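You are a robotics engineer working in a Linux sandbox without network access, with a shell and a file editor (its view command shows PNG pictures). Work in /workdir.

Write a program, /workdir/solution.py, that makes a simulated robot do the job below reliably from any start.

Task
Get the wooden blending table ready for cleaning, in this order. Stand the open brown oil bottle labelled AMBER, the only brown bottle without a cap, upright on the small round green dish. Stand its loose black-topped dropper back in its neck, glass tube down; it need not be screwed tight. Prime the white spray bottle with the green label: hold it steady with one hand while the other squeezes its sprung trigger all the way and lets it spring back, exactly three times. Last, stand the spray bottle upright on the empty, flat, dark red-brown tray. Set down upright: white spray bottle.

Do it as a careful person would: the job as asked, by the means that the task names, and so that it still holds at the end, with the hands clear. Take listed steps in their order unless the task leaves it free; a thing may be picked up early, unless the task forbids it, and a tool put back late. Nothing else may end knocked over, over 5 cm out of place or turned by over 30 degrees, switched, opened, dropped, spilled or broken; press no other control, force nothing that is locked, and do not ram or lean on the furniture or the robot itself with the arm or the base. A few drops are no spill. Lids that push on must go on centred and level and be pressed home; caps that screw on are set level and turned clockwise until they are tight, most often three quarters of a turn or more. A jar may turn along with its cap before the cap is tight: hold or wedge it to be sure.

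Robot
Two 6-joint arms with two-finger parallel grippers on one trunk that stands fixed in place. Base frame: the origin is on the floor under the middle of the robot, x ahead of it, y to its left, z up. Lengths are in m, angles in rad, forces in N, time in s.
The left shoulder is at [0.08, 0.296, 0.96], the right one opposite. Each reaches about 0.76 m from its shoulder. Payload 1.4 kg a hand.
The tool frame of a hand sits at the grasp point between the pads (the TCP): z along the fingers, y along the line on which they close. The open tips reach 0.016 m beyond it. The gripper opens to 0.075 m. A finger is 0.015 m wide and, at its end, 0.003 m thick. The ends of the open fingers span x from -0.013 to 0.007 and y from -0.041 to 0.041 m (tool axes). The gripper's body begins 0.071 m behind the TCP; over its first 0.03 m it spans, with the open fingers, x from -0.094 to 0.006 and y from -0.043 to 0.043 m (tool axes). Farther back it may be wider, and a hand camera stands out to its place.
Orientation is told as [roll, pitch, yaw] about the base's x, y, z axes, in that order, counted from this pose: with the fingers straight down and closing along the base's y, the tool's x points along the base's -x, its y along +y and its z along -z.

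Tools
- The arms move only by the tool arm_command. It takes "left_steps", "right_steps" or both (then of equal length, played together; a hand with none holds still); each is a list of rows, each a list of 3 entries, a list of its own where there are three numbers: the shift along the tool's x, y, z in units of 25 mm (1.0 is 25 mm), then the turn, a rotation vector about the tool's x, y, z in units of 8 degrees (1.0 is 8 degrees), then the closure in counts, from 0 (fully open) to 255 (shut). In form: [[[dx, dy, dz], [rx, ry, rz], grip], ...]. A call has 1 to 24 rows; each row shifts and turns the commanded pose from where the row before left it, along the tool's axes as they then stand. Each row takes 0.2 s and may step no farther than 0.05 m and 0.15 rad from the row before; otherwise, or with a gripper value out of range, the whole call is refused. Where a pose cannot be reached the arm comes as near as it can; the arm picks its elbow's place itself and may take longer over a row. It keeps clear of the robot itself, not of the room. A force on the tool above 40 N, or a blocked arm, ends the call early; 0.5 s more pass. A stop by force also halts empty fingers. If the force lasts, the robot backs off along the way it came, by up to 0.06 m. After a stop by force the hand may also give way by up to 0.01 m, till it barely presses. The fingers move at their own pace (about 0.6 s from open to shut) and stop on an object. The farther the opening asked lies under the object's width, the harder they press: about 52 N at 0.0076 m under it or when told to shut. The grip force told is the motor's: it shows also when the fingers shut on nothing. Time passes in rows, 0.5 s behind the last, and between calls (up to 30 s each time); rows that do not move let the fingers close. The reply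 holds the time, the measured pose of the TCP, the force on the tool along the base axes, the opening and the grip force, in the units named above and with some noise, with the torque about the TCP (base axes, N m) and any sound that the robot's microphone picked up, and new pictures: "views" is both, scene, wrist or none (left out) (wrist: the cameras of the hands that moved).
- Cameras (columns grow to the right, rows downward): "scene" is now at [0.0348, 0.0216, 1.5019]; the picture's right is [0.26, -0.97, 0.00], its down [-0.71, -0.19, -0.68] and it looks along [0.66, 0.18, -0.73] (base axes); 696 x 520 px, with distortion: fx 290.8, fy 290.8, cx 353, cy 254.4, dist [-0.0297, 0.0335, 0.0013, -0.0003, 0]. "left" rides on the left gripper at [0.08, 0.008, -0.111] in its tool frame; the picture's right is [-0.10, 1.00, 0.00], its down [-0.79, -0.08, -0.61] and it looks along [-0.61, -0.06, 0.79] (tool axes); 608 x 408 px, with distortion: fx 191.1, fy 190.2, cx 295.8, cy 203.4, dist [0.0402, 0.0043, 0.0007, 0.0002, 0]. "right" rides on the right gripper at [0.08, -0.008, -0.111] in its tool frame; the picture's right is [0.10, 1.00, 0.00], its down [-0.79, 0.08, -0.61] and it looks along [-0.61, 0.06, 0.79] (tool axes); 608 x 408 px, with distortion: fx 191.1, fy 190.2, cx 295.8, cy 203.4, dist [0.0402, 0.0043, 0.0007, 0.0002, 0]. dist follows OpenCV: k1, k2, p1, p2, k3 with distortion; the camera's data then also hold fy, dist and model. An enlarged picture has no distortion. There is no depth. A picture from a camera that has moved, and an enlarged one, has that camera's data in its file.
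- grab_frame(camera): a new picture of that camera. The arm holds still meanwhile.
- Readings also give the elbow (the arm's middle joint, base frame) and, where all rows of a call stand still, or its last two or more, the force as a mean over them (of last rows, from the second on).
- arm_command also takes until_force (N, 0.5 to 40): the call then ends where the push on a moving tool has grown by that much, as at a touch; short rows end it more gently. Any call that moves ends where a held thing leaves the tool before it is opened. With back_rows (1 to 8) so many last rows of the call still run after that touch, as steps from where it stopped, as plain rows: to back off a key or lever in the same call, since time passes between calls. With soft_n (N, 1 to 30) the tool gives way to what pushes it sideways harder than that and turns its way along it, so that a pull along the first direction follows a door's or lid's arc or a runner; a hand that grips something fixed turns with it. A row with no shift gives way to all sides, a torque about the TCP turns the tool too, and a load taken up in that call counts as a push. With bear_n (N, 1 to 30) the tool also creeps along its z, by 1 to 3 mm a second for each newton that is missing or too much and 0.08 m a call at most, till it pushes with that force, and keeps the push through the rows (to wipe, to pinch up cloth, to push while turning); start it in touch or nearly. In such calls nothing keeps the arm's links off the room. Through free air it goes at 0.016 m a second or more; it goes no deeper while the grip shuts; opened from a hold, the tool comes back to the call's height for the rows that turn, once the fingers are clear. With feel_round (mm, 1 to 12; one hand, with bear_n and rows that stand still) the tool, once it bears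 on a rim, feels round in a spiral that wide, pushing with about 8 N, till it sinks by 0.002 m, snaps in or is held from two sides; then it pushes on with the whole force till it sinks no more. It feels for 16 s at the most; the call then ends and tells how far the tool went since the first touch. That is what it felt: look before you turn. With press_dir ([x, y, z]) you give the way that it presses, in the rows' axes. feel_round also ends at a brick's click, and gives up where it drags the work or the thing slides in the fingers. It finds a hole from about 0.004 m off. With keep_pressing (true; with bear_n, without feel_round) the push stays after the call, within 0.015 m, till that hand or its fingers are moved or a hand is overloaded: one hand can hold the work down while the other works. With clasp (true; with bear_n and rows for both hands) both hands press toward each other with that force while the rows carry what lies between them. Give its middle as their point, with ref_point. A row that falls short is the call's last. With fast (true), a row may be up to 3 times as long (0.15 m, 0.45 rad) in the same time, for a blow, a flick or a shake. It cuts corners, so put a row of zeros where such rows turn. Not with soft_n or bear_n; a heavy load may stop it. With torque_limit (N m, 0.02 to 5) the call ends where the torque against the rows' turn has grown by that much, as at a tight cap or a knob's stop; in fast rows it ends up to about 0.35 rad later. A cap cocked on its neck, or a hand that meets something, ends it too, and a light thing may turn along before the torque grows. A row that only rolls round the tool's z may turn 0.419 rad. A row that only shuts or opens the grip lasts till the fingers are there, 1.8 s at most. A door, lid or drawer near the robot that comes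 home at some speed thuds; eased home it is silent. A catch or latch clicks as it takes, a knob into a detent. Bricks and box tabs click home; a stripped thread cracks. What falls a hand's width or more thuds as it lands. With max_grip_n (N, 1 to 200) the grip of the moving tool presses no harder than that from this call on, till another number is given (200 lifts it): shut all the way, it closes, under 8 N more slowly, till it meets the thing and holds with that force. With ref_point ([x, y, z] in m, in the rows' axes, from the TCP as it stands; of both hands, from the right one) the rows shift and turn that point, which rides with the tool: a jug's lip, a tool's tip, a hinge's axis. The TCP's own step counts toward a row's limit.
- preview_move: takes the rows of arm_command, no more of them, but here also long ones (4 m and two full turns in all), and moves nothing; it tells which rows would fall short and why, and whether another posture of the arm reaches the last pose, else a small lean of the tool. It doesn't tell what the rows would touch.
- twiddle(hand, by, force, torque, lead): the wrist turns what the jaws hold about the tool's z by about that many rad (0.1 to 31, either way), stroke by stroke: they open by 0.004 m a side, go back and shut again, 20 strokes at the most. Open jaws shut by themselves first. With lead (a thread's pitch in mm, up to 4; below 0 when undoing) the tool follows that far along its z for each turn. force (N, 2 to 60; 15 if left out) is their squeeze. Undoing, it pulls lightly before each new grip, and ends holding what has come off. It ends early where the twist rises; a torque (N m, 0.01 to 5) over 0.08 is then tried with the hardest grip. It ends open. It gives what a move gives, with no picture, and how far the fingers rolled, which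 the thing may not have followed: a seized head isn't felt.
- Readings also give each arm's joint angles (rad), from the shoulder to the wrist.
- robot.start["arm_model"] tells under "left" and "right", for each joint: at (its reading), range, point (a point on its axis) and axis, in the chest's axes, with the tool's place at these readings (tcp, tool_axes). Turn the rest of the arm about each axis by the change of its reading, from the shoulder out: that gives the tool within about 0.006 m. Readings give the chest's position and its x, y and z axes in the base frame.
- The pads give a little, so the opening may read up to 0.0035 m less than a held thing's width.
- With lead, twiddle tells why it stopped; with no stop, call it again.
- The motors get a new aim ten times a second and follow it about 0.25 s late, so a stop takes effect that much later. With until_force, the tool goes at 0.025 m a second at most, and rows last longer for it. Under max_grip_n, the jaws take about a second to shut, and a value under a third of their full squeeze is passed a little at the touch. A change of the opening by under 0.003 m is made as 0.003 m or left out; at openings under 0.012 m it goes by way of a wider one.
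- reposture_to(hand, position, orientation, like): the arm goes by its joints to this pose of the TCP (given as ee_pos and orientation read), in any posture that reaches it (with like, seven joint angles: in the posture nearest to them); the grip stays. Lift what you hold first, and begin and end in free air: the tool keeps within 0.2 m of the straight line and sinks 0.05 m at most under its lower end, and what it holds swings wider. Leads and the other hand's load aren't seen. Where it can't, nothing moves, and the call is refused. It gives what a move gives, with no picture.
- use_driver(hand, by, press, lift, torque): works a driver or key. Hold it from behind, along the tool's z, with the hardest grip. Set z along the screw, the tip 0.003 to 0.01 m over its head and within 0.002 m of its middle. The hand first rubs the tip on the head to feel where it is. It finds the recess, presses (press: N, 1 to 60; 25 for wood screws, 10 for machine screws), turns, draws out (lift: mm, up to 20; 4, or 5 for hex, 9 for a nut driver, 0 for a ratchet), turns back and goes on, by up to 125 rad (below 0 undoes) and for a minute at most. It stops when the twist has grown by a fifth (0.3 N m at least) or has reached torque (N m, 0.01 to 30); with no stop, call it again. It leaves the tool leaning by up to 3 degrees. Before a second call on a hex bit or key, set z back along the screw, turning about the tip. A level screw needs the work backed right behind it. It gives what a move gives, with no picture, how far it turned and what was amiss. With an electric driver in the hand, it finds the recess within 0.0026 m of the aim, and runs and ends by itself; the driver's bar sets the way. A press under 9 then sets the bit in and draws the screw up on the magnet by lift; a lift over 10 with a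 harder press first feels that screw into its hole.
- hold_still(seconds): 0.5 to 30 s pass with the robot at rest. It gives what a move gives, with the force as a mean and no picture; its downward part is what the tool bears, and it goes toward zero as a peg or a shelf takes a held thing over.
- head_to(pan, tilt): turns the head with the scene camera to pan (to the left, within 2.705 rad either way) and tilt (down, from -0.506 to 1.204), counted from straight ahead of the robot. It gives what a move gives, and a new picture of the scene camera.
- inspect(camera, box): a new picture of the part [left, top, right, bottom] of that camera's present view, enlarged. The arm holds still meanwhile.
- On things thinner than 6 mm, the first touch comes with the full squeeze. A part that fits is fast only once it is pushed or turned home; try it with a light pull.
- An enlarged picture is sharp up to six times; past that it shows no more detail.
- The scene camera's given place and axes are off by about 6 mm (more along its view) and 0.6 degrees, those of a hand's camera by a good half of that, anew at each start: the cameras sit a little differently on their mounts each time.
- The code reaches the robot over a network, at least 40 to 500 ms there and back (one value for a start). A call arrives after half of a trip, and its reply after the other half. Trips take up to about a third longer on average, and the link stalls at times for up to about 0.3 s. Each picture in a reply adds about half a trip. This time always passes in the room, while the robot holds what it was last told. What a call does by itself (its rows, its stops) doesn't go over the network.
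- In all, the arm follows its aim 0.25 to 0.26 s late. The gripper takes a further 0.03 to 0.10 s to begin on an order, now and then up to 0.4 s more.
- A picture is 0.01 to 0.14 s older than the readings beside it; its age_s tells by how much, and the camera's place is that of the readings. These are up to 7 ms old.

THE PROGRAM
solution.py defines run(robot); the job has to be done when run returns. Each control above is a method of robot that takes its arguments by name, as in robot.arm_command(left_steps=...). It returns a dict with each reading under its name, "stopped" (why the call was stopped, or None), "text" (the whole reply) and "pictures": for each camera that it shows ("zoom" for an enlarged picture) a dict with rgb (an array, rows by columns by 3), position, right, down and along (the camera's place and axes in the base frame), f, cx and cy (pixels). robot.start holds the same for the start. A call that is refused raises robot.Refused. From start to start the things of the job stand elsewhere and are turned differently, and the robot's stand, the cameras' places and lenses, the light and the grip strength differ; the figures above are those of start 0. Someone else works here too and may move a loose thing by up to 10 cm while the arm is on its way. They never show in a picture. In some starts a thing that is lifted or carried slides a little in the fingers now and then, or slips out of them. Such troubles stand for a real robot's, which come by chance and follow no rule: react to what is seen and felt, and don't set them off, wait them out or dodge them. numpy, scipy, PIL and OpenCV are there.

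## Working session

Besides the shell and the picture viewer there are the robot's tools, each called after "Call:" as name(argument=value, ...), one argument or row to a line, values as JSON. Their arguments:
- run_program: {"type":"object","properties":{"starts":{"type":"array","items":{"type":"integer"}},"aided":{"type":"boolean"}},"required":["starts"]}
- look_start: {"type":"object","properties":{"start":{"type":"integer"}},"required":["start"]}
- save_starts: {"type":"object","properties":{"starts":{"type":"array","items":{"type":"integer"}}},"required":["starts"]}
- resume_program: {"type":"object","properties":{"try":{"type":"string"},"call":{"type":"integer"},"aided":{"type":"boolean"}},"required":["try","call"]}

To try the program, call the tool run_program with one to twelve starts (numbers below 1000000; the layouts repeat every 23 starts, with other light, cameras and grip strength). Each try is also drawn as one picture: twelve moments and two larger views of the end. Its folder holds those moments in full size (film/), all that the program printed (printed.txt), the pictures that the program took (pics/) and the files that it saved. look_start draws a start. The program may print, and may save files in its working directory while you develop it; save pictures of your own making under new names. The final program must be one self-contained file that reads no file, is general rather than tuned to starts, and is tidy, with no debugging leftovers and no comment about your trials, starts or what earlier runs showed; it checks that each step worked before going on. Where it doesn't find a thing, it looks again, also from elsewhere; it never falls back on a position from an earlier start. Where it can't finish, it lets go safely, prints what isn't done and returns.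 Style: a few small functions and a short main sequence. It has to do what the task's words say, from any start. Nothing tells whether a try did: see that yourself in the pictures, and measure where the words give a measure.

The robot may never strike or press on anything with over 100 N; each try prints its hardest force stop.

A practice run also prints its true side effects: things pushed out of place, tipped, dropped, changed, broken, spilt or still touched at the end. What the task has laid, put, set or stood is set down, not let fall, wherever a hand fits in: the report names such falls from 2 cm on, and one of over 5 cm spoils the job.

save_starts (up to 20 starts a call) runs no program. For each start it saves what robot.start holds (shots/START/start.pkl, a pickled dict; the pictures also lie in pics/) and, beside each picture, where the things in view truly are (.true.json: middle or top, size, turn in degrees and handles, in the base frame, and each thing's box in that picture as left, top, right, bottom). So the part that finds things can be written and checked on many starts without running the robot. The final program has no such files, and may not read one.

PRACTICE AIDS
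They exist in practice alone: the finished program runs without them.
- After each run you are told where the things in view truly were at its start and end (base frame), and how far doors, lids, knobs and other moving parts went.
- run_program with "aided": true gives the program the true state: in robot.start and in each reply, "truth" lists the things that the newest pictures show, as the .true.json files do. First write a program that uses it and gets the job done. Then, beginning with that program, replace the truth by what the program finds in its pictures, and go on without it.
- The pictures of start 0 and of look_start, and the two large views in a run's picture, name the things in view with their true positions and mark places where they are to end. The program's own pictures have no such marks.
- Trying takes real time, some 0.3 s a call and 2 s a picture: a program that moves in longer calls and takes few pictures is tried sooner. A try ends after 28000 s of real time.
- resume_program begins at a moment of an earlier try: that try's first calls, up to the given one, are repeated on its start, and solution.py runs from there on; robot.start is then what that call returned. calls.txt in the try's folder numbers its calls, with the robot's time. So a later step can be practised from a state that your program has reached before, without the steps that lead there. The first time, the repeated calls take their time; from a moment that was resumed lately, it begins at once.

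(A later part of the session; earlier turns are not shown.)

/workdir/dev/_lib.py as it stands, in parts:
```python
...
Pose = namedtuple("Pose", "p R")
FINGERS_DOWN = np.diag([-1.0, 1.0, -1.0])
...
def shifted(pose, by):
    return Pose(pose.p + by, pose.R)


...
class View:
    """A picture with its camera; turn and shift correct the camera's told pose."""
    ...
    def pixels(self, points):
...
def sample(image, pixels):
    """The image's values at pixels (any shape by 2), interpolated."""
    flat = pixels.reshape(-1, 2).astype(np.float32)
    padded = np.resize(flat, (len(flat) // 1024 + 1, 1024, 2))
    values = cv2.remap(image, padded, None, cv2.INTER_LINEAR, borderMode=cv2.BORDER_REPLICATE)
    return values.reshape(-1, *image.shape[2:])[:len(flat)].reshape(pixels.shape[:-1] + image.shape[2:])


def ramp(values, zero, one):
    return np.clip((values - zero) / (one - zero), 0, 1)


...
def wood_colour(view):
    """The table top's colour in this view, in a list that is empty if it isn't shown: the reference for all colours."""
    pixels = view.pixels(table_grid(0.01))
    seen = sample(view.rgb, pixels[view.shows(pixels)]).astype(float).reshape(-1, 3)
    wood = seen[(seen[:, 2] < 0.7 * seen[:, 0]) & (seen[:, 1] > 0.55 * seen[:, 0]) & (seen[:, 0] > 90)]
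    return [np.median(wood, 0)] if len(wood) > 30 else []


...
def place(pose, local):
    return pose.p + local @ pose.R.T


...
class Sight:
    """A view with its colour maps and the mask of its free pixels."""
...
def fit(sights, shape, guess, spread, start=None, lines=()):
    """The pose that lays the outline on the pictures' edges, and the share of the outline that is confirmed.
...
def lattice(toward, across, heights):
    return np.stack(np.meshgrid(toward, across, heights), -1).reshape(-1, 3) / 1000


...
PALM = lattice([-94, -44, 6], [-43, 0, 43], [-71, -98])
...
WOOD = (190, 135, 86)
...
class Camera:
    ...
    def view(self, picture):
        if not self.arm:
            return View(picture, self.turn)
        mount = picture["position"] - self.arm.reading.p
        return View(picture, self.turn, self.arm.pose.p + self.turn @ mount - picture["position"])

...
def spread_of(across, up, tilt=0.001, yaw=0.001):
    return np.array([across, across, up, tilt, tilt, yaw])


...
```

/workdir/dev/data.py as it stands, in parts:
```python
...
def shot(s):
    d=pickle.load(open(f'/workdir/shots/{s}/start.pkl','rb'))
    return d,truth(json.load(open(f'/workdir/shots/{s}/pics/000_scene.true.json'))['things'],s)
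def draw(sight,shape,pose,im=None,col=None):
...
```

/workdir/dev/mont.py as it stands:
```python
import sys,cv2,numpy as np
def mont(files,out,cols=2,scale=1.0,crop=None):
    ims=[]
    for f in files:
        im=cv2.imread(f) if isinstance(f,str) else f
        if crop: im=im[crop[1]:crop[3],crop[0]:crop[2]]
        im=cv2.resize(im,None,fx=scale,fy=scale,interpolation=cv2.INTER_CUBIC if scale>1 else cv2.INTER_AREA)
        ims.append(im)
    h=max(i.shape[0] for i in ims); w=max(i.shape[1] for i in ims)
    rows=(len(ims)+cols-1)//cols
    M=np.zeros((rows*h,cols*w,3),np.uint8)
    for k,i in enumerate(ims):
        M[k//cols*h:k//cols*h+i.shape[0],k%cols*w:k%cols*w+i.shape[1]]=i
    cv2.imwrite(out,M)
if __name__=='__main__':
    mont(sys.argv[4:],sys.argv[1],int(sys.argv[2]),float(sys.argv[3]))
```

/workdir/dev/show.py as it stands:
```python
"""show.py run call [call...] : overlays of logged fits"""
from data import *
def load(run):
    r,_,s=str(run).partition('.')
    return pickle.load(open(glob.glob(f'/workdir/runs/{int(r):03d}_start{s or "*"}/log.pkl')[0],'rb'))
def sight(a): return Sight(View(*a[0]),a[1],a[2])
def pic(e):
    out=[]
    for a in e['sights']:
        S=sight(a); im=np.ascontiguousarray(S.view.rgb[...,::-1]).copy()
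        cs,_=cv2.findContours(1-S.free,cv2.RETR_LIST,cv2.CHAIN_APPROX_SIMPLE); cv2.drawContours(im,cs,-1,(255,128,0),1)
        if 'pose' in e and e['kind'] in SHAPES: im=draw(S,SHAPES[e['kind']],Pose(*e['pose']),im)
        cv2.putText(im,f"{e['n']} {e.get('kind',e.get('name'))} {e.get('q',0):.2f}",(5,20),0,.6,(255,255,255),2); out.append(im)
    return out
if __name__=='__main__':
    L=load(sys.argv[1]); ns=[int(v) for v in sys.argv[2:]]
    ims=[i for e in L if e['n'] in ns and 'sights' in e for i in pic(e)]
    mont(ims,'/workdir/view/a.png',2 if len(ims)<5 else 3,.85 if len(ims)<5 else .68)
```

```bash
cd /workdir && cat dev/f1.py dev/data.py dev/calib.py dev/ed.py && ls runs | tail -20 && ls shots/0 shots/0/pics && cat shots/0/pics/000_left.json
```

```text
from data import *
ims=[]
for s in (0,4,8,11,15,19):
    d,_=shot(s)
    for side in ('left','right'):
        P=d['pictures'][side]; V=View(P)
        R=Rotation.from_euler('xyz',d[side+'_orientation']).as_matrix()@FINGERS_DOWN; H=Pose(np.array(d[side+'_ee_pos']),R)
        if s<9: print(s,side,((V.position-H.p)@R*1000).round(1),(V.axes[2]@R).round(3),V.focal.round(1),V.centre.round(1))
        im=np.ascontiguousarray(V.rgb[...,::-1]).copy()
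        for part in hand_parts(d[side+'_width'])[:2]:
            cv2.polylines(im,[cv2.convexHull(V.pixels(place(H,part)).astype(np.int32))],True,(255,128,0),1)
        ims.append(im[130:,90:520])
mont(ims,'/workdir/view/a.png',4,.9)
import pickle,json,sys,glob,numpy as np
sys.path.insert(0,'/workdir/dev')
np.set_printoptions(precision=3,suppress=True,linewidth=170)
from mont import mont
def lib():
    src=''.join(open(f).read() for f in sorted(glob.glob('/workdir/src/*.py')))
    open('/workdir/dev/_lib.py','w').write(src)
lib()
from _lib import *
DROP={3:(.52,.45),9:(.52,.4),13:(.47,.5)}
KEY={'dropper bottle':'amber','card dish':'dish','dropper cap':'dropper','trigger bottle of glass cleaner':'spray','card tray':'tray'}
def truth(things,s=None):
    T={}
    for t in things:
        k=KEY.get(t['name'])
        if k and k not in T and not (k=='dropper' and t['centre'][2]>1.0): T[k]=(np.array([*t['centre'][:2],TABLE]),(t['yaw']+180)*DEG)
    if 'dropper' not in T and s is not None: T['dropper']=(np.array([*DROP[s%23],TABLE]),0)
    return T
def shot(s):
    d=pickle.load(open(f'/workdir/shots/{s}/start.pkl','rb'))
    return d,truth(json.load(open(f'/workdir/shots/{s}/pics/000_scene.true.json'))['things'],s)
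def draw(sight,shape,pose,im=None,col=None):
    im=np.ascontiguousarray(sight.view.rgb[...,::-1]).copy() if im is None else im
    if col is None:
        local,hit,n,sure=edges(sight,shape,pose,2)
        for p,s in zip(sight.view.pixels(place(pose,local)),sure): cv2.circle(im,tuple(np.round(p).astype(int)),1,(0,255,0) if s>.5 else (0,0,255),-1)
    else:
        for _,_,px,_ in outline(sight.view,shape,pose):
            for p in px: cv2.circle(im,tuple(np.round(p).astype(int)),1,col,-1)
    return im
from show import *
def calib(make,p0,views,prior=3.,tilt=.01):
    """views: list of (sight,pose). params in mm"""
    p=np.array(p0,float); poses=[v[1] for v in views]
    for width in (6,4,3,2,2,2):
        sh=make(p); E=[]
        for (S,_),g in zip(views,poses):
            local,hit,n,sure=edges(S,sh,g,width)
            allp=np.vstack([c for _,c in sh]); 
            # displacement of each outline point per parameter: nearest vertices
            D=[]
            idx=np.argsort(np.linalg.norm(local[:,None]-allp,axis=2),1)[:,:1][:,0]
            for i in range(len(p)):
                q=p.copy(); q[i]+=1; D.append((np.vstack([c for _,c in make(q)])-allp)[idx])
            E.append((local,hit,n,sure,np.array(D)))
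        def res(x):
            out=[(p+x[:len(p)]-p0)/prior]
            for k,((S,_),g,(local,hit,n,sure,D)) in enumerate(zip(views,poses,E)):
                y=x[len(p)+6*k:][:6]; P=Pose(g.p+y[:3]/1000,rot(y[3:]/100)@g.R)
                out+= [sure*((S.view.pixels(place(P,local+np.tensordot(x[:len(p)],D,1)))-hit)*n).sum(1)/2, y[:3]/20, (y[3:]/100+rotvec(g.R@views[k][1].R.T))/tilt]
            return np.hstack(out)
        x=least_squares(res,np.zeros(len(p)+6*len(views)),loss='soft_l1',f_scale=.5).x
        poses=[Pose(g.p+x[len(p)+6*k:][:3]/1000,rot(x[len(p)+6*k+3:][:3]/100)@g.R) for k,g in enumerate(poses)]; p=p+x[:len(p)]
    return p,poses
def bottle(p):
    R,Rl,zl,zh,r1,r2,r3,r4,rn,rf=p
    return [("pale", turned((Rl, zl), (Rl, zh))),("dark", turned((rf, 0), (R, 2.5), (R, zl))),
      ("dark", turned((R, zh), (R, 62), (r1, 67), (r2, 72), (r3, 76), (r4, 79))),("dark", turned((rn, 79), (rn, 93)))]
if __name__=='__main__':
    from prof import rectify
    L=load(8); V=[]; p0=[22.2,22.5,14,54.5,21.3,18.8,15,10.5,8.8,20]; SHAPES['bottle']=bottle(p0)
    for e in L:
        if e['n'] in (4,12,20,24,28,33) and 'kind' in e:
            S=sight(e['sights'][0]); V.append((S,locate(S,'bottle',Pose(*e['guess']),.03,up=.015 if e['n']>4 else .0003)[0]))
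    p,poses=calib(bottle,p0,V,tilt=.03); print(p)
    for P,v in zip(poses,V): print(P.p,(P.p-v[1].p)*1000,lean(P)/DEG)
    mont([draw(v[0],bottle(p),P)[20:400,200:480] for P,v in zip(poses,V)],'/workdir/view/a.png',3,1.5)
def sub(f,*pairs):
    f='/workdir/'+f; s=open(f).read()
    for a,b in zip(pairs[::2],pairs[1::2]):
        assert a in s,(f,a); s=s.replace(a,b)
    open(f,'w').write(s)
def cut(f,a,b,new):
    f='/workdir/'+f; s=open(f).read(); i=s.index(a); j=s.index(b,i) if b else len(s); open(f,'w').write(s[:i]+new+s[j:])
010_start11
011_start11
012_start11
013_start11
014_start11
015_start11
016_start11
017_start11
018_start11
019_start11
020_start0
020_start1
020_start2
020_start3
021_start4
021_start5
021_start6
021_start7
021_start8
021_start9
shots/0:
pics
start.pkl

shots/0/pics:
000_left.json
000_left.png
000_left.true.json
000_right.json
000_right.png
000_right.true.json
000_scene.json
000_scene.png
000_scene.true.json
{"position": [0.2184, 0.2521, 0.9947], "right": [0.1016, 0.9948, -0.0093], "down": [0.7859, -0.0745, 0.6138], "along": [0.6099, -0.0697, -0.7894], "f": 191.1, "cx": 295.8, "cy": 203.4, "fy": 190.2, "dist": [0.0402, 0.0043, 0.0007, 0.0002, 0], "model": "radial", "age_s": 0.035}
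```

```bash
cd /workdir/dev && python f1.py && cat show.py
```

```text
0 left [  80.2    7.8 -110.5] [-0.609 -0.061  0.791] [191.1 190.2] [295.8 203.4]
0 right [  80.1   -8.4 -110.1] [-0.609  0.06   0.791] [191.1 190.2] [295.8 203.4]
4 left [  79.4    7.4 -109.5] [-0.61  -0.057  0.79 ] [191.1 190.2] [295.8 203.4]
4 right [  79.9   -7.8 -109.9] [-0.61   0.061  0.79 ] [191.1 190.2] [295.8 203.4]
8 left [  80.3    8.  -110.4] [-0.609 -0.06   0.791] [191.1 190.2] [295.8 203.4]
8 right [  80.    -7.9 -110.3] [-0.609  0.059  0.791] [191.1 190.2] [295.8 203.4]
"""show.py run call [call...] : overlays of logged fits"""
from data import *
def load(run):
    r,_,s=str(run).partition('.')
    return pickle.load(open(glob.glob(f'/workdir/runs/{int(r):03d}_start{s or "*"}/log.pkl')[0],'rb'))
def sight(a): return Sight(View(*a[0]),a[1],a[2])
def pic(e):
    out=[]
    for a in e['sights']:
        S=sight(a); im=np.ascontiguousarray(S.view.rgb[...,::-1]).copy()
        cs,_=cv2.findContours(1-S.free,cv2.RETR_LIST,cv2.CHAIN_APPROX_SIMPLE); cv2.drawContours(im,cs,-1,(255,128,0),1)
        if 'pose' in e and e['kind'] in SHAPES: im=draw(S,SHAPES[e['kind']],Pose(*e['pose']),im)
        cv2.putText(im,f"{e['n']} {e.get('kind',e.get('name'))} {e.get('q',0):.2f}",(5,20),0,.6,(255,255,255),2); out.append(im)
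    return out
if __name__=='__main__':
    L=load(sys.argv[1]); ns=[int(v) for v in sys.argv[2:]]
    ims=[i for e in L if e['n'] in ns and 'sights' in e for i in pic(e)]
    mont(ims,'/workdir/view/a.png',2 if len(ims)<5 else 3,.85 if len(ims)<5 else .68)
```

View /workdir/view/a.png

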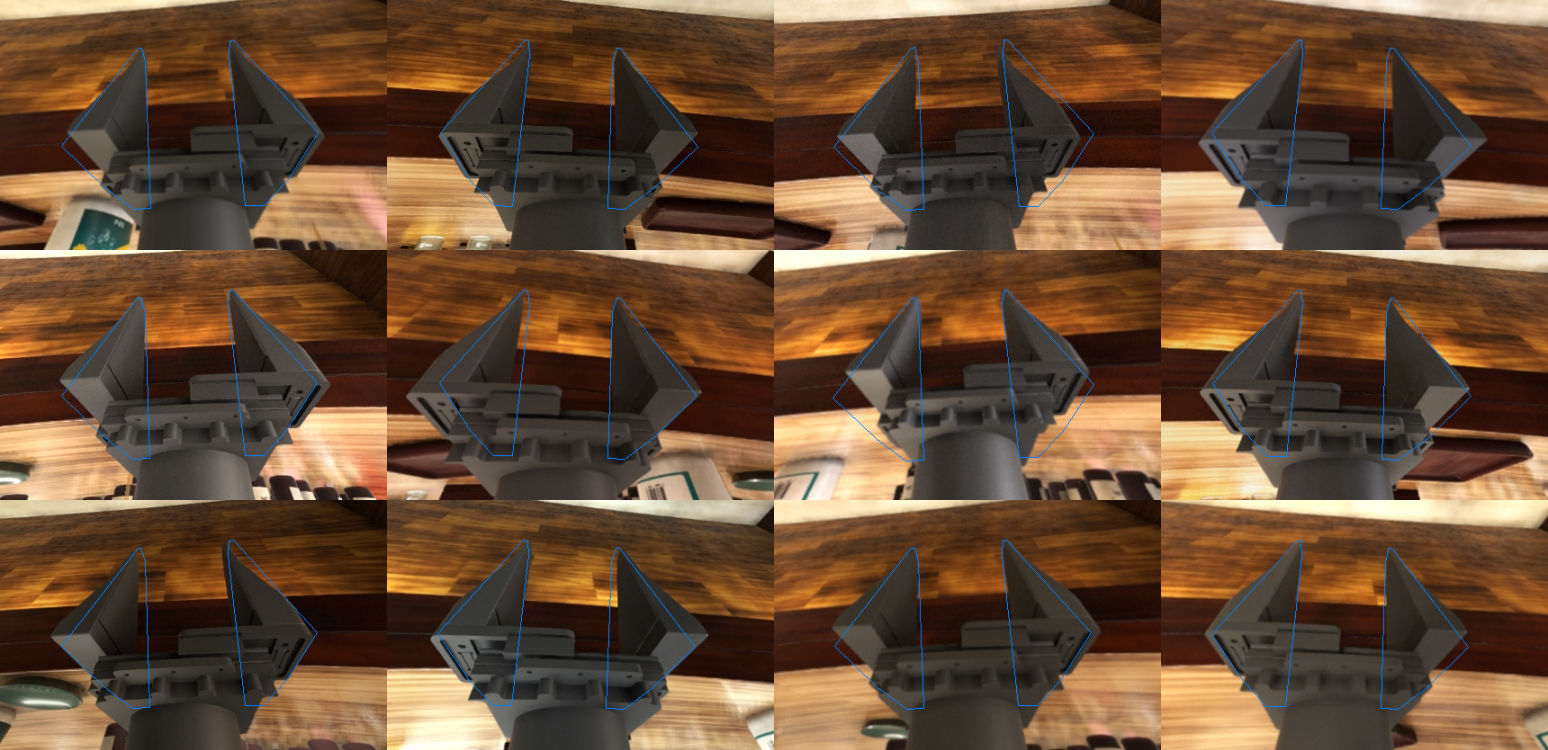

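```bash
cd /workdir/dev && cat > f2.py <<'E'
from data import *
ims=[]
for s,side in ((0,'left'),(19,'right')):
    d,_=shot(s); P=d['pictures'][side]
    im=(255*(P['rgb'][150:380,130:480,::-1]/255.)**.7).astype(np.uint8)
    ims.append(cv2.resize(im,None,fx=2.4,fy=2.4,interpolation=cv2.INTER_CUBIC))
mont(ims,'/workdir/view/a.png',2,1)
E
python f2.py
```

```text
(no output)
```

View /workdir/view/a.png

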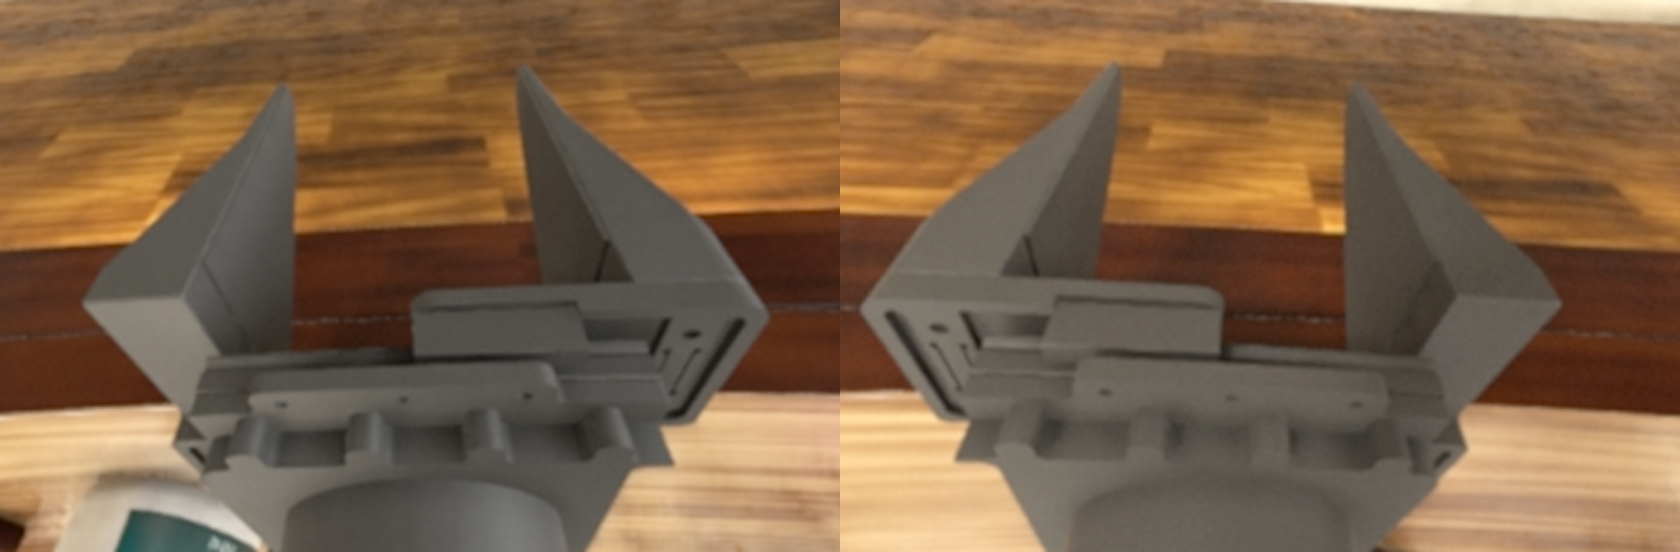

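```bash
cd /workdir/dev && cat > f3.py <<'E'
from data import *
ys=np.arange(-80,80,.2); zs=np.arange(35,-85,-.2); Y,Z=np.meshgrid(ys,zs); acc=[]
for s in range(23):
    d,_=shot(s)
    for side,m in (('left',1),('right',-1)):
        P=d['pictures'][side]; V=View(P)
        R=Rotation.from_euler('xyz',d[side+'_orientation']).as_matrix()@FINGERS_DOWN; H=Pose(np.array(d[side+'_ee_pos']),R)
        acc.append(sample(V.rgb,V.pixels(place(H,np.stack([0*Y+6.5,m*Y,Z],-1)/1000))))
im=(255*(np.median(acc,0)[...,::-1]/255.)**.7).astype(np.uint8).copy()
im=cv2.resize(im,None,fx=1.6,fy=1.6)
for y in range(-80,80,10):
    x=int((y+80)*8); cv2.line(im,(x,0),(x,2000),(255,255,0) if y else (0,0,255),1); cv2.putText(im,str(y),(x+2,12),0,.45,(255,255,255))
for z in range(30,-85,-10):
    x=int((35-z)*8); cv2.line(im,(0,x),(2000,x),(255,255,0),1); cv2.putText(im,str(z),(2,x-2),0,.45,(255,255,255))
cv2.imwrite('/workdir/view/a.png',im)
E
python f3.py
```

```text
(no output)
```

View /workdir/view/a.png

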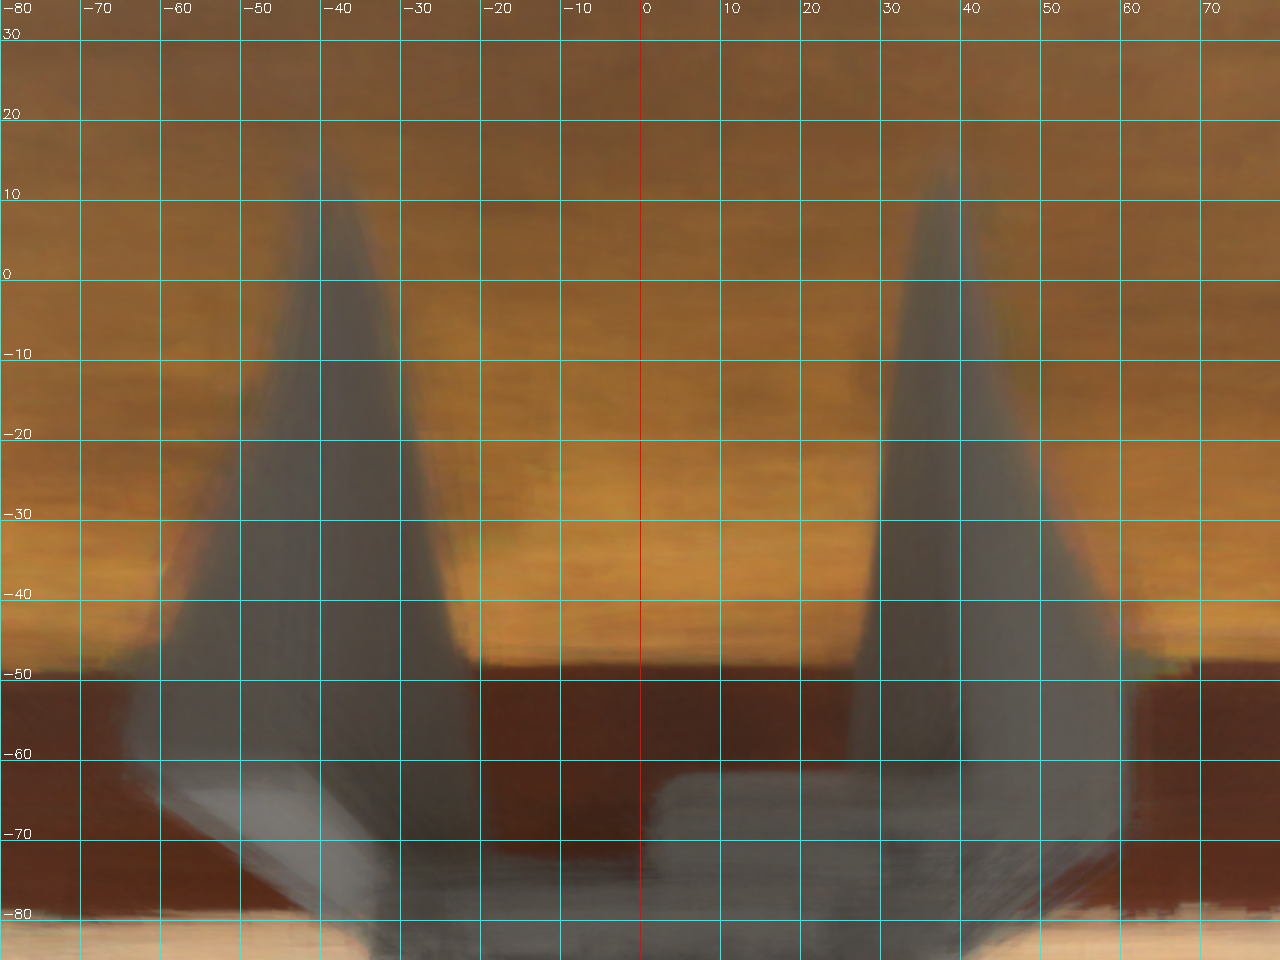

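```bash
cd /workdir/dev && cat > f4.py <<'E'
from data import *
import _lib
def shape(p,m):
    out=[]
    t,a,b,c,d,e,f,g=p
    for side,low,far in ((-m,c,f),(m,d,g)):
        F=np.array([(6,0,t),(6,3,t),(-9,0,t),(-13,0,0),(-24,0,-20),(-46,0,-43),(-69,0,-58),(6,a,b),(6,a,low),(-60,a,low)])
        out.append(('steel',(F+[0,37.5,0])*[1,side,1]/1000))
    return out
def setup(s,side):
    d,_=shot(s); P=d['pictures'][side]; V=View(P)
    R=Rotation.from_euler('xyz',d[side+'_orientation']).as_matrix()@FINGERS_DOWN; H=Pose(np.array(d[side+'_ee_pos']),R)
    S=Sight(V,np.array(WOOD,float),[place(H,lattice([-120,6],[-46,46],[-72,-100]))])
    r,g,b=cv2.split(S.maps['rgb']+.02); S.maps['steel']=ramp(b/r,.5,.65)*ramp(g/r,.7,.8)
    return S,H
if __name__=='__main__':
    p=[16,23.5,-48,-62,-70,0,0,0]; ims=[]; X=[]
    for s in range(23):
        for side,m in (('left',1),('right',-1)):
            S,H=setup(s,side); sh=shape(p,m)
            pose,q=fit([S],sh,H,spread_of(.006,.006))
            pose,q=fit([S],sh,H,spread_of(.006,.006),pose)
            x=(H.p-pose.p)@H.R*1000*[1,m,1]; X.append(x)
            print(s,side,x.round(1),round(q,2),end=' | ' if m>0 else '\n')
            if s in (0,4,8,11,15,19): ims.append(draw(S,sh,pose)[130:,90:520])
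    X=np.array(X); print(X.mean(0),X.std(0)); print(np.linalg.eigh(np.cov(X.T)))
    mont(ims,'/workdir/view/a.png',4,.9)
E
python f4.py
```

```text
0 left [ 3.8 -0.2 -1.8] 0.85 | 0 right [ 3.8  1.2 -1.6] 0.76
1 left [ 3.  -4.4 -0.5] 0.57 | 1 right [-1.2  1.2  0.3] 0.78
2 left [ 1.7  2.8 -2.1] 0.64 | 2 right [ 1.4  1.8 -2.4] 0.86
3 left [1.7 1.5 2.3] 0.74 | 3 right [ 2.5 -4.2  1.3] 0.67
4 left [ 9.4  4.9 -3.4] 0.83 | 4 right [-1.5  2.6  4.3] 0.86
5 left [-1.9 -1.1  4.5] 0.8 | 5 right [-1.4 -0.2  4.2] 0.86
6 left [-0.4  0.2 -0.8] 0.83 | 6 right [ 5.1  5.1 -4.6] 0.83
7 left [-0.6  2.1  4.5] 0.82 | 7 right [-0.7 -5.3  0. ] 0.73
8 left [-0.6 -0.  -0.3] 0.91 | 8 right [-1.4 -3.6  5.5] 0.79
9 left [-5.4  0.   2.3] 0.53 | 9 right [ 0.9  1.3 -1. ] 0.66
10 left [ 0.2  0.8 -1.7] 0.84 | 10 right [ 4.1  2.8 -2.7] 0.86
11 left [ 3.5 -0.5 -7.8] 0.73 | 11 right [ 3.4 -1.1  1.2] 0.82
12 left [0.2 0.4 2.4] 0.77 | 12 right [1.1 2.1 3.4] 0.93
13 left [-4.8  2.3  5.7] 0.55 | 13 right [2.  1.4 1.2] 0.3
14 left [ 4.4 -0.6 -3.7] 0.84 | 14 right [-4.  -0.2  4.4] 0.83
15 left [2.1 6.2 0.5] 0.71 | 15 right [-1.1  3.   2. ] 0.86
16 left [-7.2 -1.5  3.5] 0.8 | 16 right [ 2.7 -7.2 -3.4] 0.75
17 left [ 4.7  0.5 -5.3] 0.67 | 17 right [-2.2  2.4  1.7] 0.84
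18 left [1.8 2.5 4.5] 0.5 | 18 right [ 2.1  0.2 -0.4] 0.46
19 left [-1.5  0.6 -1.4] 0.69 | 19 right [ 1.3  0.3 -1.5] 0.85
20 left [-0.9 -2.   0.8] 0.75 | 20 right [1.8 1.1 1.3] 0.69
21 left [-1.1  2.7  3.9] 0.5 | 21 right [0.1 0.2 3.3] 0.56
22 left [-3.6 -0.1  4.2] 0.54 | 22 right [ 3.9 -1.1 -3. ] 0.84
[0.68  0.454 0.514] [3.055 2.554 3.14 ]
EighResult(eigenvalues=array([ 2.812,  6.817, 16.66 ]), eigenvectors=array([[-0.711,  0.112, -0.695],
       [ 0.225,  0.972, -0.074],
       [-0.667,  0.209,  0.716]]))
```

View /workdir/view/a.png

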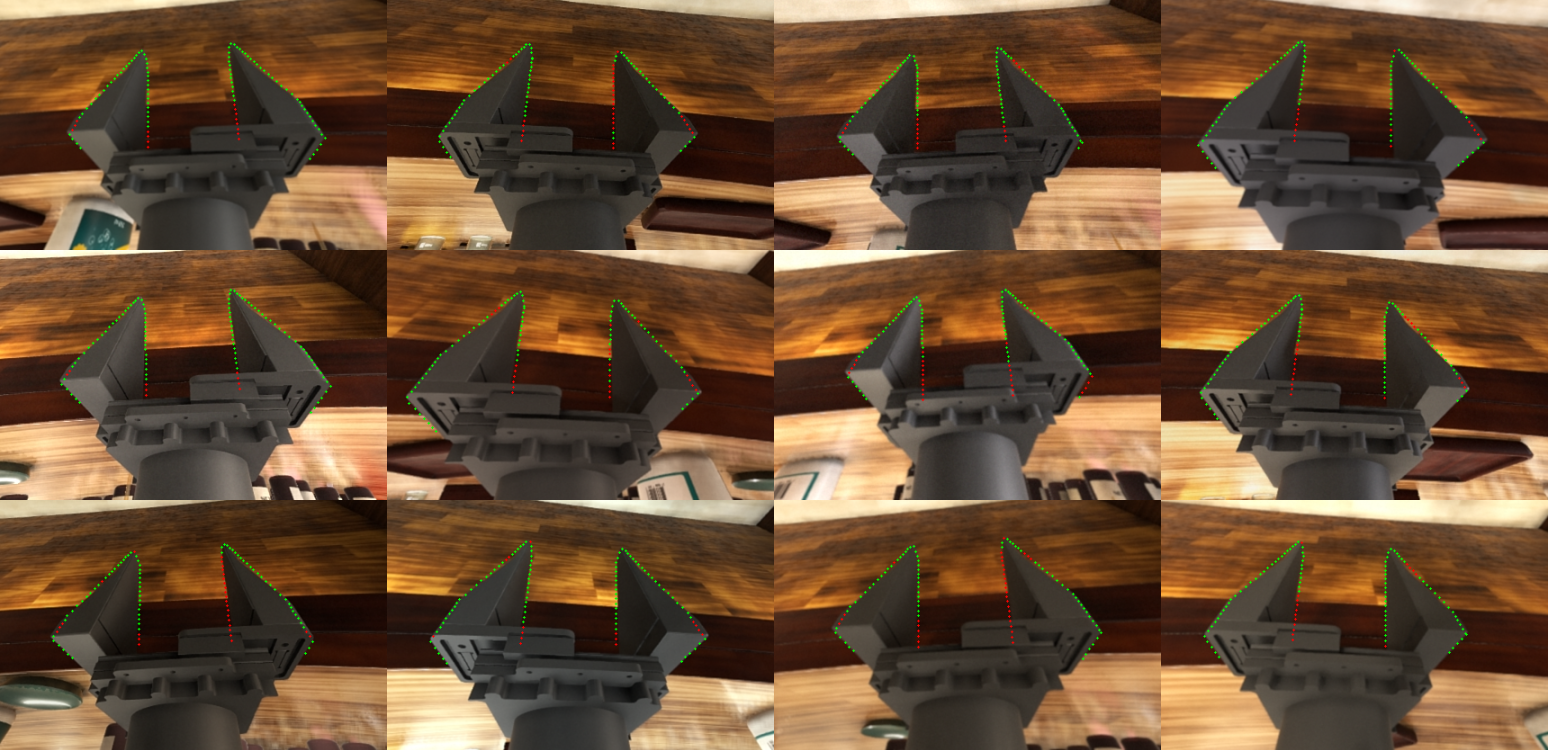

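```bash
cd /workdir/dev && cat > f5.py <<'E'
from f4 import *
F2=np.array([(6,0,16),(6,3,16),(-9,0,16),(-13,0,0),(-24,0,-20),(-46,0,-43),(-69,0,-58),(-94,0,-68),(6,0,-66),(6,23.5,-48),(6,23.5,-66),(-46,23.5,-66),(-94,14,-68)])/1000
p=[16,23.5,-48,-62,-70,0,0,0]; D=[];Q=[];X=[]
for s in range(23):
    d,_=shot(s)
    for side,m in (('left',1),('right',-1)):
        S,H=setup(s,side); sh=shape(p,m)
        wood=(wood_colour(S.view) or [WOOD])[0]
        S=Sight(S.view,np.array(wood,float),[place(H,PALM)])
        sh=[('white',c) for _,c in sh]
        pose,q=fit([S],sh,H,spread_of(.006,.006)); pose,q=fit([S],sh,H,spread_of(.006,.006),pose)
        x=(H.p-pose.p)@H.R*1000*[1,m,1]
        sh=[('white',(F2+[0,.0375,0])*[1,k,1]) for k in (1,-1)]
        pose,q2=fit([S],sh,H,spread_of(.006,.006))
        x2=(H.p-pose.p)@H.R*1000*[1,m,1]; D.append(x2-x); X.append(x2)
        print(s,side,x.round(1),(x2-x).round(1),round(q,2),round(q2,2),end=' | ' if m>0 else '\n')
print(np.mean(D,0),np.std(D,0),np.mean(X,0))
E
python f5.py
```

```text
0 left [ 3.9 -0.2 -1.9] [-0.8  0.1  4. ] 0.7 0.68 | 0 right [ 3.8  1.3 -1.8] [-0.5 -0.1  3.5] 0.53 0.52
1 left [ 1.2 -3.6 -0.4] [ 2.2 -1.9 -1.9] 0.24 0.22 | 1 right [-1.2  1.2  0.2] [ 2.5 -1.9 -2.4] 0.35 0.27
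2 left [ 1.2  2.9 -2.3] [ 0.5 -0.5  3.3] 0.33 0.31 | 2 right [ 1.3  1.9 -2.7] [-0.7  0.1  3.8] 0.36 0.34
3 left [1.9 1.4 2.2] [ 0.3 -0.  -0.7] 0.61 0.53 | 3 right [ 2.4 -4.3  1.1] [ 0.2 -0.1 -0.4] 0.72 0.63
4 left [ 9.6  4.8 -3.9] [-0.5 -0.3  2.2] 0.51 0.43 | 4 right [-1.2  2.6  4.1] [ 1.2 -1.7 -2.5] 0.46 0.4
5 left [-1.9 -1.1  4.4] [ 1.3 -1.6 -2.2] 0.43 0.38 | 5 right [-1.1 -0.3  4.1] [ 1.2 -1.4 -2.4] 0.55 0.48
6 left [-0.2  0.1 -1.1] [-0.1 -0.5  3.2] 0.42 0.41 | 6 right [ 5.7  4.9 -4.9] [-3.3 -4.5 -0.7] 0.43 0.21
7 left [-1.6  2.1  4.4] [ 1.7 -1.7 -2.5] 0.33 0.34 | 7 right [-1.  -5.3 -0.1] [ 1.8 -1.6 -1.8] 0.35 0.39
8 left [-0.8  0.  -0.4] [-0.8  0.3  4.1] 0.65 0.61 | 8 right [-2.3 -3.1  5.5] [ 2.7 -1.1 -3. ] 0.36 0.31
9 left [-5.2 -0.1  2.1] [-0.5  0.   3.8] 0.55 0.49 | 9 right [ 0.8  1.2 -1.1] [-0.5 -0.1  3.7] 0.64 0.57
10 left [ 0.1  0.9 -1.8] [-0.  -0.4  3.5] 0.48 0.54 | 10 right [ 4.3  2.7 -3. ] [-0.7 -0.   3.6] 0.44 0.39
11 left [ 2.5 -0.4 -2.2] [ 0.4  0.3 -2.9] 0.51 0.6 | 11 right [ 3.4 -1.1  1.1] [ 1.3 -1.4 -2.2] 0.47 0.44
12 left [-0.3  0.4  2.3] [ 1.5 -1.5 -2.2] 0.5 0.38 | 12 right [1.1 2.1 3.2] [ 1.1 -1.3 -2.6] 0.51 0.42
13 left [-4.5  1.8  5.8] [ 2.8 -1.9 -2.7] 0.4 0.41 | 13 right [1.7 1.4 1.4] [ 0.3 -0.1 -0.3] 0.42 0.31
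14 left [ 4.5 -0.7 -4. ] [-0.4 -0.2  3.5] 0.5 0.5 | 14 right [-3.9 -0.   4.2] [ 2.  -2.2 -2.1] 0.37 0.38
15 left [1.9 5.6 0.5] [ 1.2 -1.2 -2.9] 0.42 0.37 | 15 right [-1.1  3.   1.9] [ 2.2 -1.8 -2.5] 0.39 0.33
16 left [-7.6 -1.4  3.3] [ 2.  -2.2 -2.2] 0.4 0.33 | 16 right [ 1.6 -6.7 -3.4] [0.2 0.5 0.1] 0.31 0.2
17 left [ 4.8  0.5 -5.4] [-0.7  0.1  3.9] 0.59 0.61 | 17 right [-2.   2.3  1.6] [ 1.  -1.5 -2.5] 0.46 0.35
18 left [2.6 2.1 2.2] [-0.1  0.1 -0.1] 0.38 0.44 | 18 right [ 1.9  0.1 -0.5] [0.1 0.1 0.7] 0.42 0.33
19 left [-1.7  0.6 -1.6] [-0.2 -0.1  3.7] 0.41 0.46 | 19 right [ 1.5  0.3 -1.8] [-0.4 -0.5  3.4] 0.48 0.51
20 left [-0.7 -2.1  0.6] [-0.3 -0.3  3.5] 0.67 0.61 | 20 right [1.7 1.1 1.1] [ 0.8 -0.5 -1.2] 0.69 0.59
21 left [-1.2  2.8  4. ] [ 1.3 -1.1 -2.6] 0.53 0.46 | 21 right [0.  0.2 3.2] [ 1.3 -1.3 -1.9] 0.55 0.47
22 left [-3.7  0.1  4.1] [ 1.9 -2.1 -2.3] 0.32 0.35 | 22 right [ 4.1 -1.2 -3.2] [-0.8  0.2  3.9] 0.51 0.47
[ 0.552 -0.839  0.169] [1.206 0.985 2.739] [ 1.126 -0.385  0.632]
```

```bash
cd /workdir/dev && cat > f5.py <<'E'
from f4 import *
p=[16,23.5,-48,-62,-70,0,0,0]; D=[];Q=[];X=[]; ims=[]
for s in range(23):
    d,_=shot(s)
    for side,m in (('left',1),('right',-1)):
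        S,H=setup(s,side); sh=shape(p,m)
        pose,q=fit([S],sh,H,spread_of(.006,.006)); pose,q=fit([S],sh,H,spread_of(.006,.006),pose)
        x=(H.p-pose.p)@H.R*1000*[1,m,1]
        wood=(wood_colour(S.view) or [WOOD])[0]
        S=Sight(S.view,np.array(wood,float),[place(H,PALM)])
        r,g,b=cv2.split(S.maps['rgb']+.02); S.maps['steel']=ramp(g/r,.68,.85)*ramp(b/r,.45,.6)
        pose,q2=max((fit([S],sh,H,spread_of(.006,.006),shifted(H,k*S.view.axes[2])) for k in (-.007,0,.007)),key=lambda f:f[1])
        x2=(H.p-pose.p)@H.R*1000*[1,m,1]; D.append(x2-x); X.append(x2)
        print(s,side,x2.round(1),(x2-x).round(1),round(q,2),round(q2,2),end=' | ' if m>0 else '\n')
        if np.abs(x2-x).max()>1.3 or q2<.5: ims.append(draw(S,sh,pose)[130:,90:520])
print(np.mean(D,0),np.std(D,0),np.mean(X,0))
mont(ims[:12],'/workdir/view/a.png',4,.9)
E
python f5.py
```

```text
0 left [ 3.8 -0.2 -1.9] [ 0.   0.1 -0.1] 0.85 0.72 | 0 right [ 3.8  1.2 -1.7] [-0.1 -0.  -0.1] 0.76 0.64
1 left [ 2.6 -4.1 -0.5] [-0.4  0.2 -0. ] 0.57 0.43 | 1 right [-1.1  1.2  0.2] [ 0.1 -0.  -0.1] 0.78 0.46
2 left [ 1.6  2.8 -2.2] [-0.1 -0.  -0.1] 0.64 0.59 | 2 right [ 1.7  1.5 -2.1] [ 0.3 -0.4  0.3] 0.86 0.54
3 left [1.8 1.4 2.3] [ 0.1 -0.  -0.1] 0.74 0.64 | 3 right [ 2.4 -4.2  1.1] [-0.1  0.  -0.2] 0.67 0.71
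4 left [ 9.3  4.9 -3.8] [-0.1  0.  -0.4] 0.83 0.66 | 4 right [-1.1  2.5  4.1] [ 0.4 -0.1 -0.1] 0.86 0.47
5 left [-1.8 -1.1  4.4] [ 0.   0.  -0.1] 0.8 0.64 | 5 right [-1.3 -0.1  4.2] [ 0.   0.  -0.1] 0.86 0.7
6 left [-0.1  0.  -1.1] [ 0.2 -0.1 -0.2] 0.83 0.56 | 6 right [4.1 5.3 1.4] [-1.   0.2  6. ] 0.83 0.54
7 left [-0.8  1.7  4.6] [-0.2 -0.4  0. ] 0.82 0.57 | 7 right [-0.3 -5.2 -0.1] [ 0.4  0.1 -0.1] 0.73 0.54
8 left [-0.7  0.1 -0.4] [-0.1  0.1 -0.1] 0.91 0.69 | 8 right [-1.6 -3.3  5.4] [-0.2  0.3 -0. ] 0.79 0.46
9 left [-5.3 -0.   2.2] [ 0.  -0.  -0.1] 0.53 0.52 | 9 right [ 1.   1.3 -1.1] [ 0.   0.  -0.1] 0.66 0.58
10 left [ 0.2  0.6 -1.2] [-0.  -0.3  0.5] 0.84 0.63 | 10 right [3.  2.9 3. ] [-1.1  0.1  5.8] 0.86 0.53
11 left [ 3.6 -0.1 -8.7] [ 0.1  0.4 -0.9] 0.73 0.65 | 11 right [ 3.4 -1.1  1.1] [-0.   0.  -0.1] 0.82 0.57
12 left [0.  0.4 2.3] [-0.1  0.  -0.1] 0.77 0.64 | 12 right [1.1 2.2 3.2] [ 0.   0.1 -0.2] 0.93 0.74
13 left [-4.7  2.1  5.6] [ 0.1 -0.1 -0.1] 0.55 0.42 | 13 right [1.9 1.4 1.3] [-0.1 -0.   0.1] 0.3 0.3
14 left [ 3.4 -0.6  2.3] [-1.1  0.   6. ] 0.84 0.72 | 14 right [-3.7 -0.1  4.2] [ 0.3  0.1 -0.1] 0.83 0.51
15 left [2.2 5.9 0.5] [ 0.1 -0.3 -0.1] 0.71 0.59 | 15 right [-1.   2.9  1.9] [ 0.1 -0.1 -0.1] 0.86 0.52
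16 left [-6.8 -1.4  3.4] [ 0.5  0.2 -0.1] 0.8 0.66 | 16 right [ 2.1 -6.8 -3.5] [-0.6  0.4 -0. ] 0.75 0.44
17 left [4.  0.3 1. ] [-0.7 -0.1  6.3] 0.67 0.74 | 17 right [-2.1  2.3  1.6] [ 0.1 -0.  -0.2] 0.84 0.55
18 left [1.4 2.6 5.9] [-0.4  0.1  1.3] 0.5 0.53 | 18 right [ 1.9  0.2 -0.5] [-0.2  0.1 -0. ] 0.46 0.37
19 left [-1.6  0.6 -1.5] [-0.1  0.  -0.1] 0.69 0.58 | 19 right [ 0.5 -0.1  4.4] [-0.8 -0.3  5.9] 0.85 0.74
20 left [-0.8 -2.   0.6] [ 0.2 -0.1 -0.1] 0.75 0.69 | 20 right [1.7 1.1 1.2] [-0.1  0.  -0.1] 0.69 0.72
21 left [-1.3  2.8  4. ] [-0.2  0.1  0.1] 0.5 0.5 | 21 right [0.2 0.2 3.2] [ 0.2 -0.  -0. ] 0.56 0.62
22 left [-2.6 -0.1  4.2] [ 1. -0. -0.] 0.54 0.57 | 22 right [ 2.9 -0.9  2.2] [-1.   0.2  5.2] 0.84 0.62
[-0.099  0.009  0.719] [0.411 0.171 2.012] [0.581 0.463 1.233]
```

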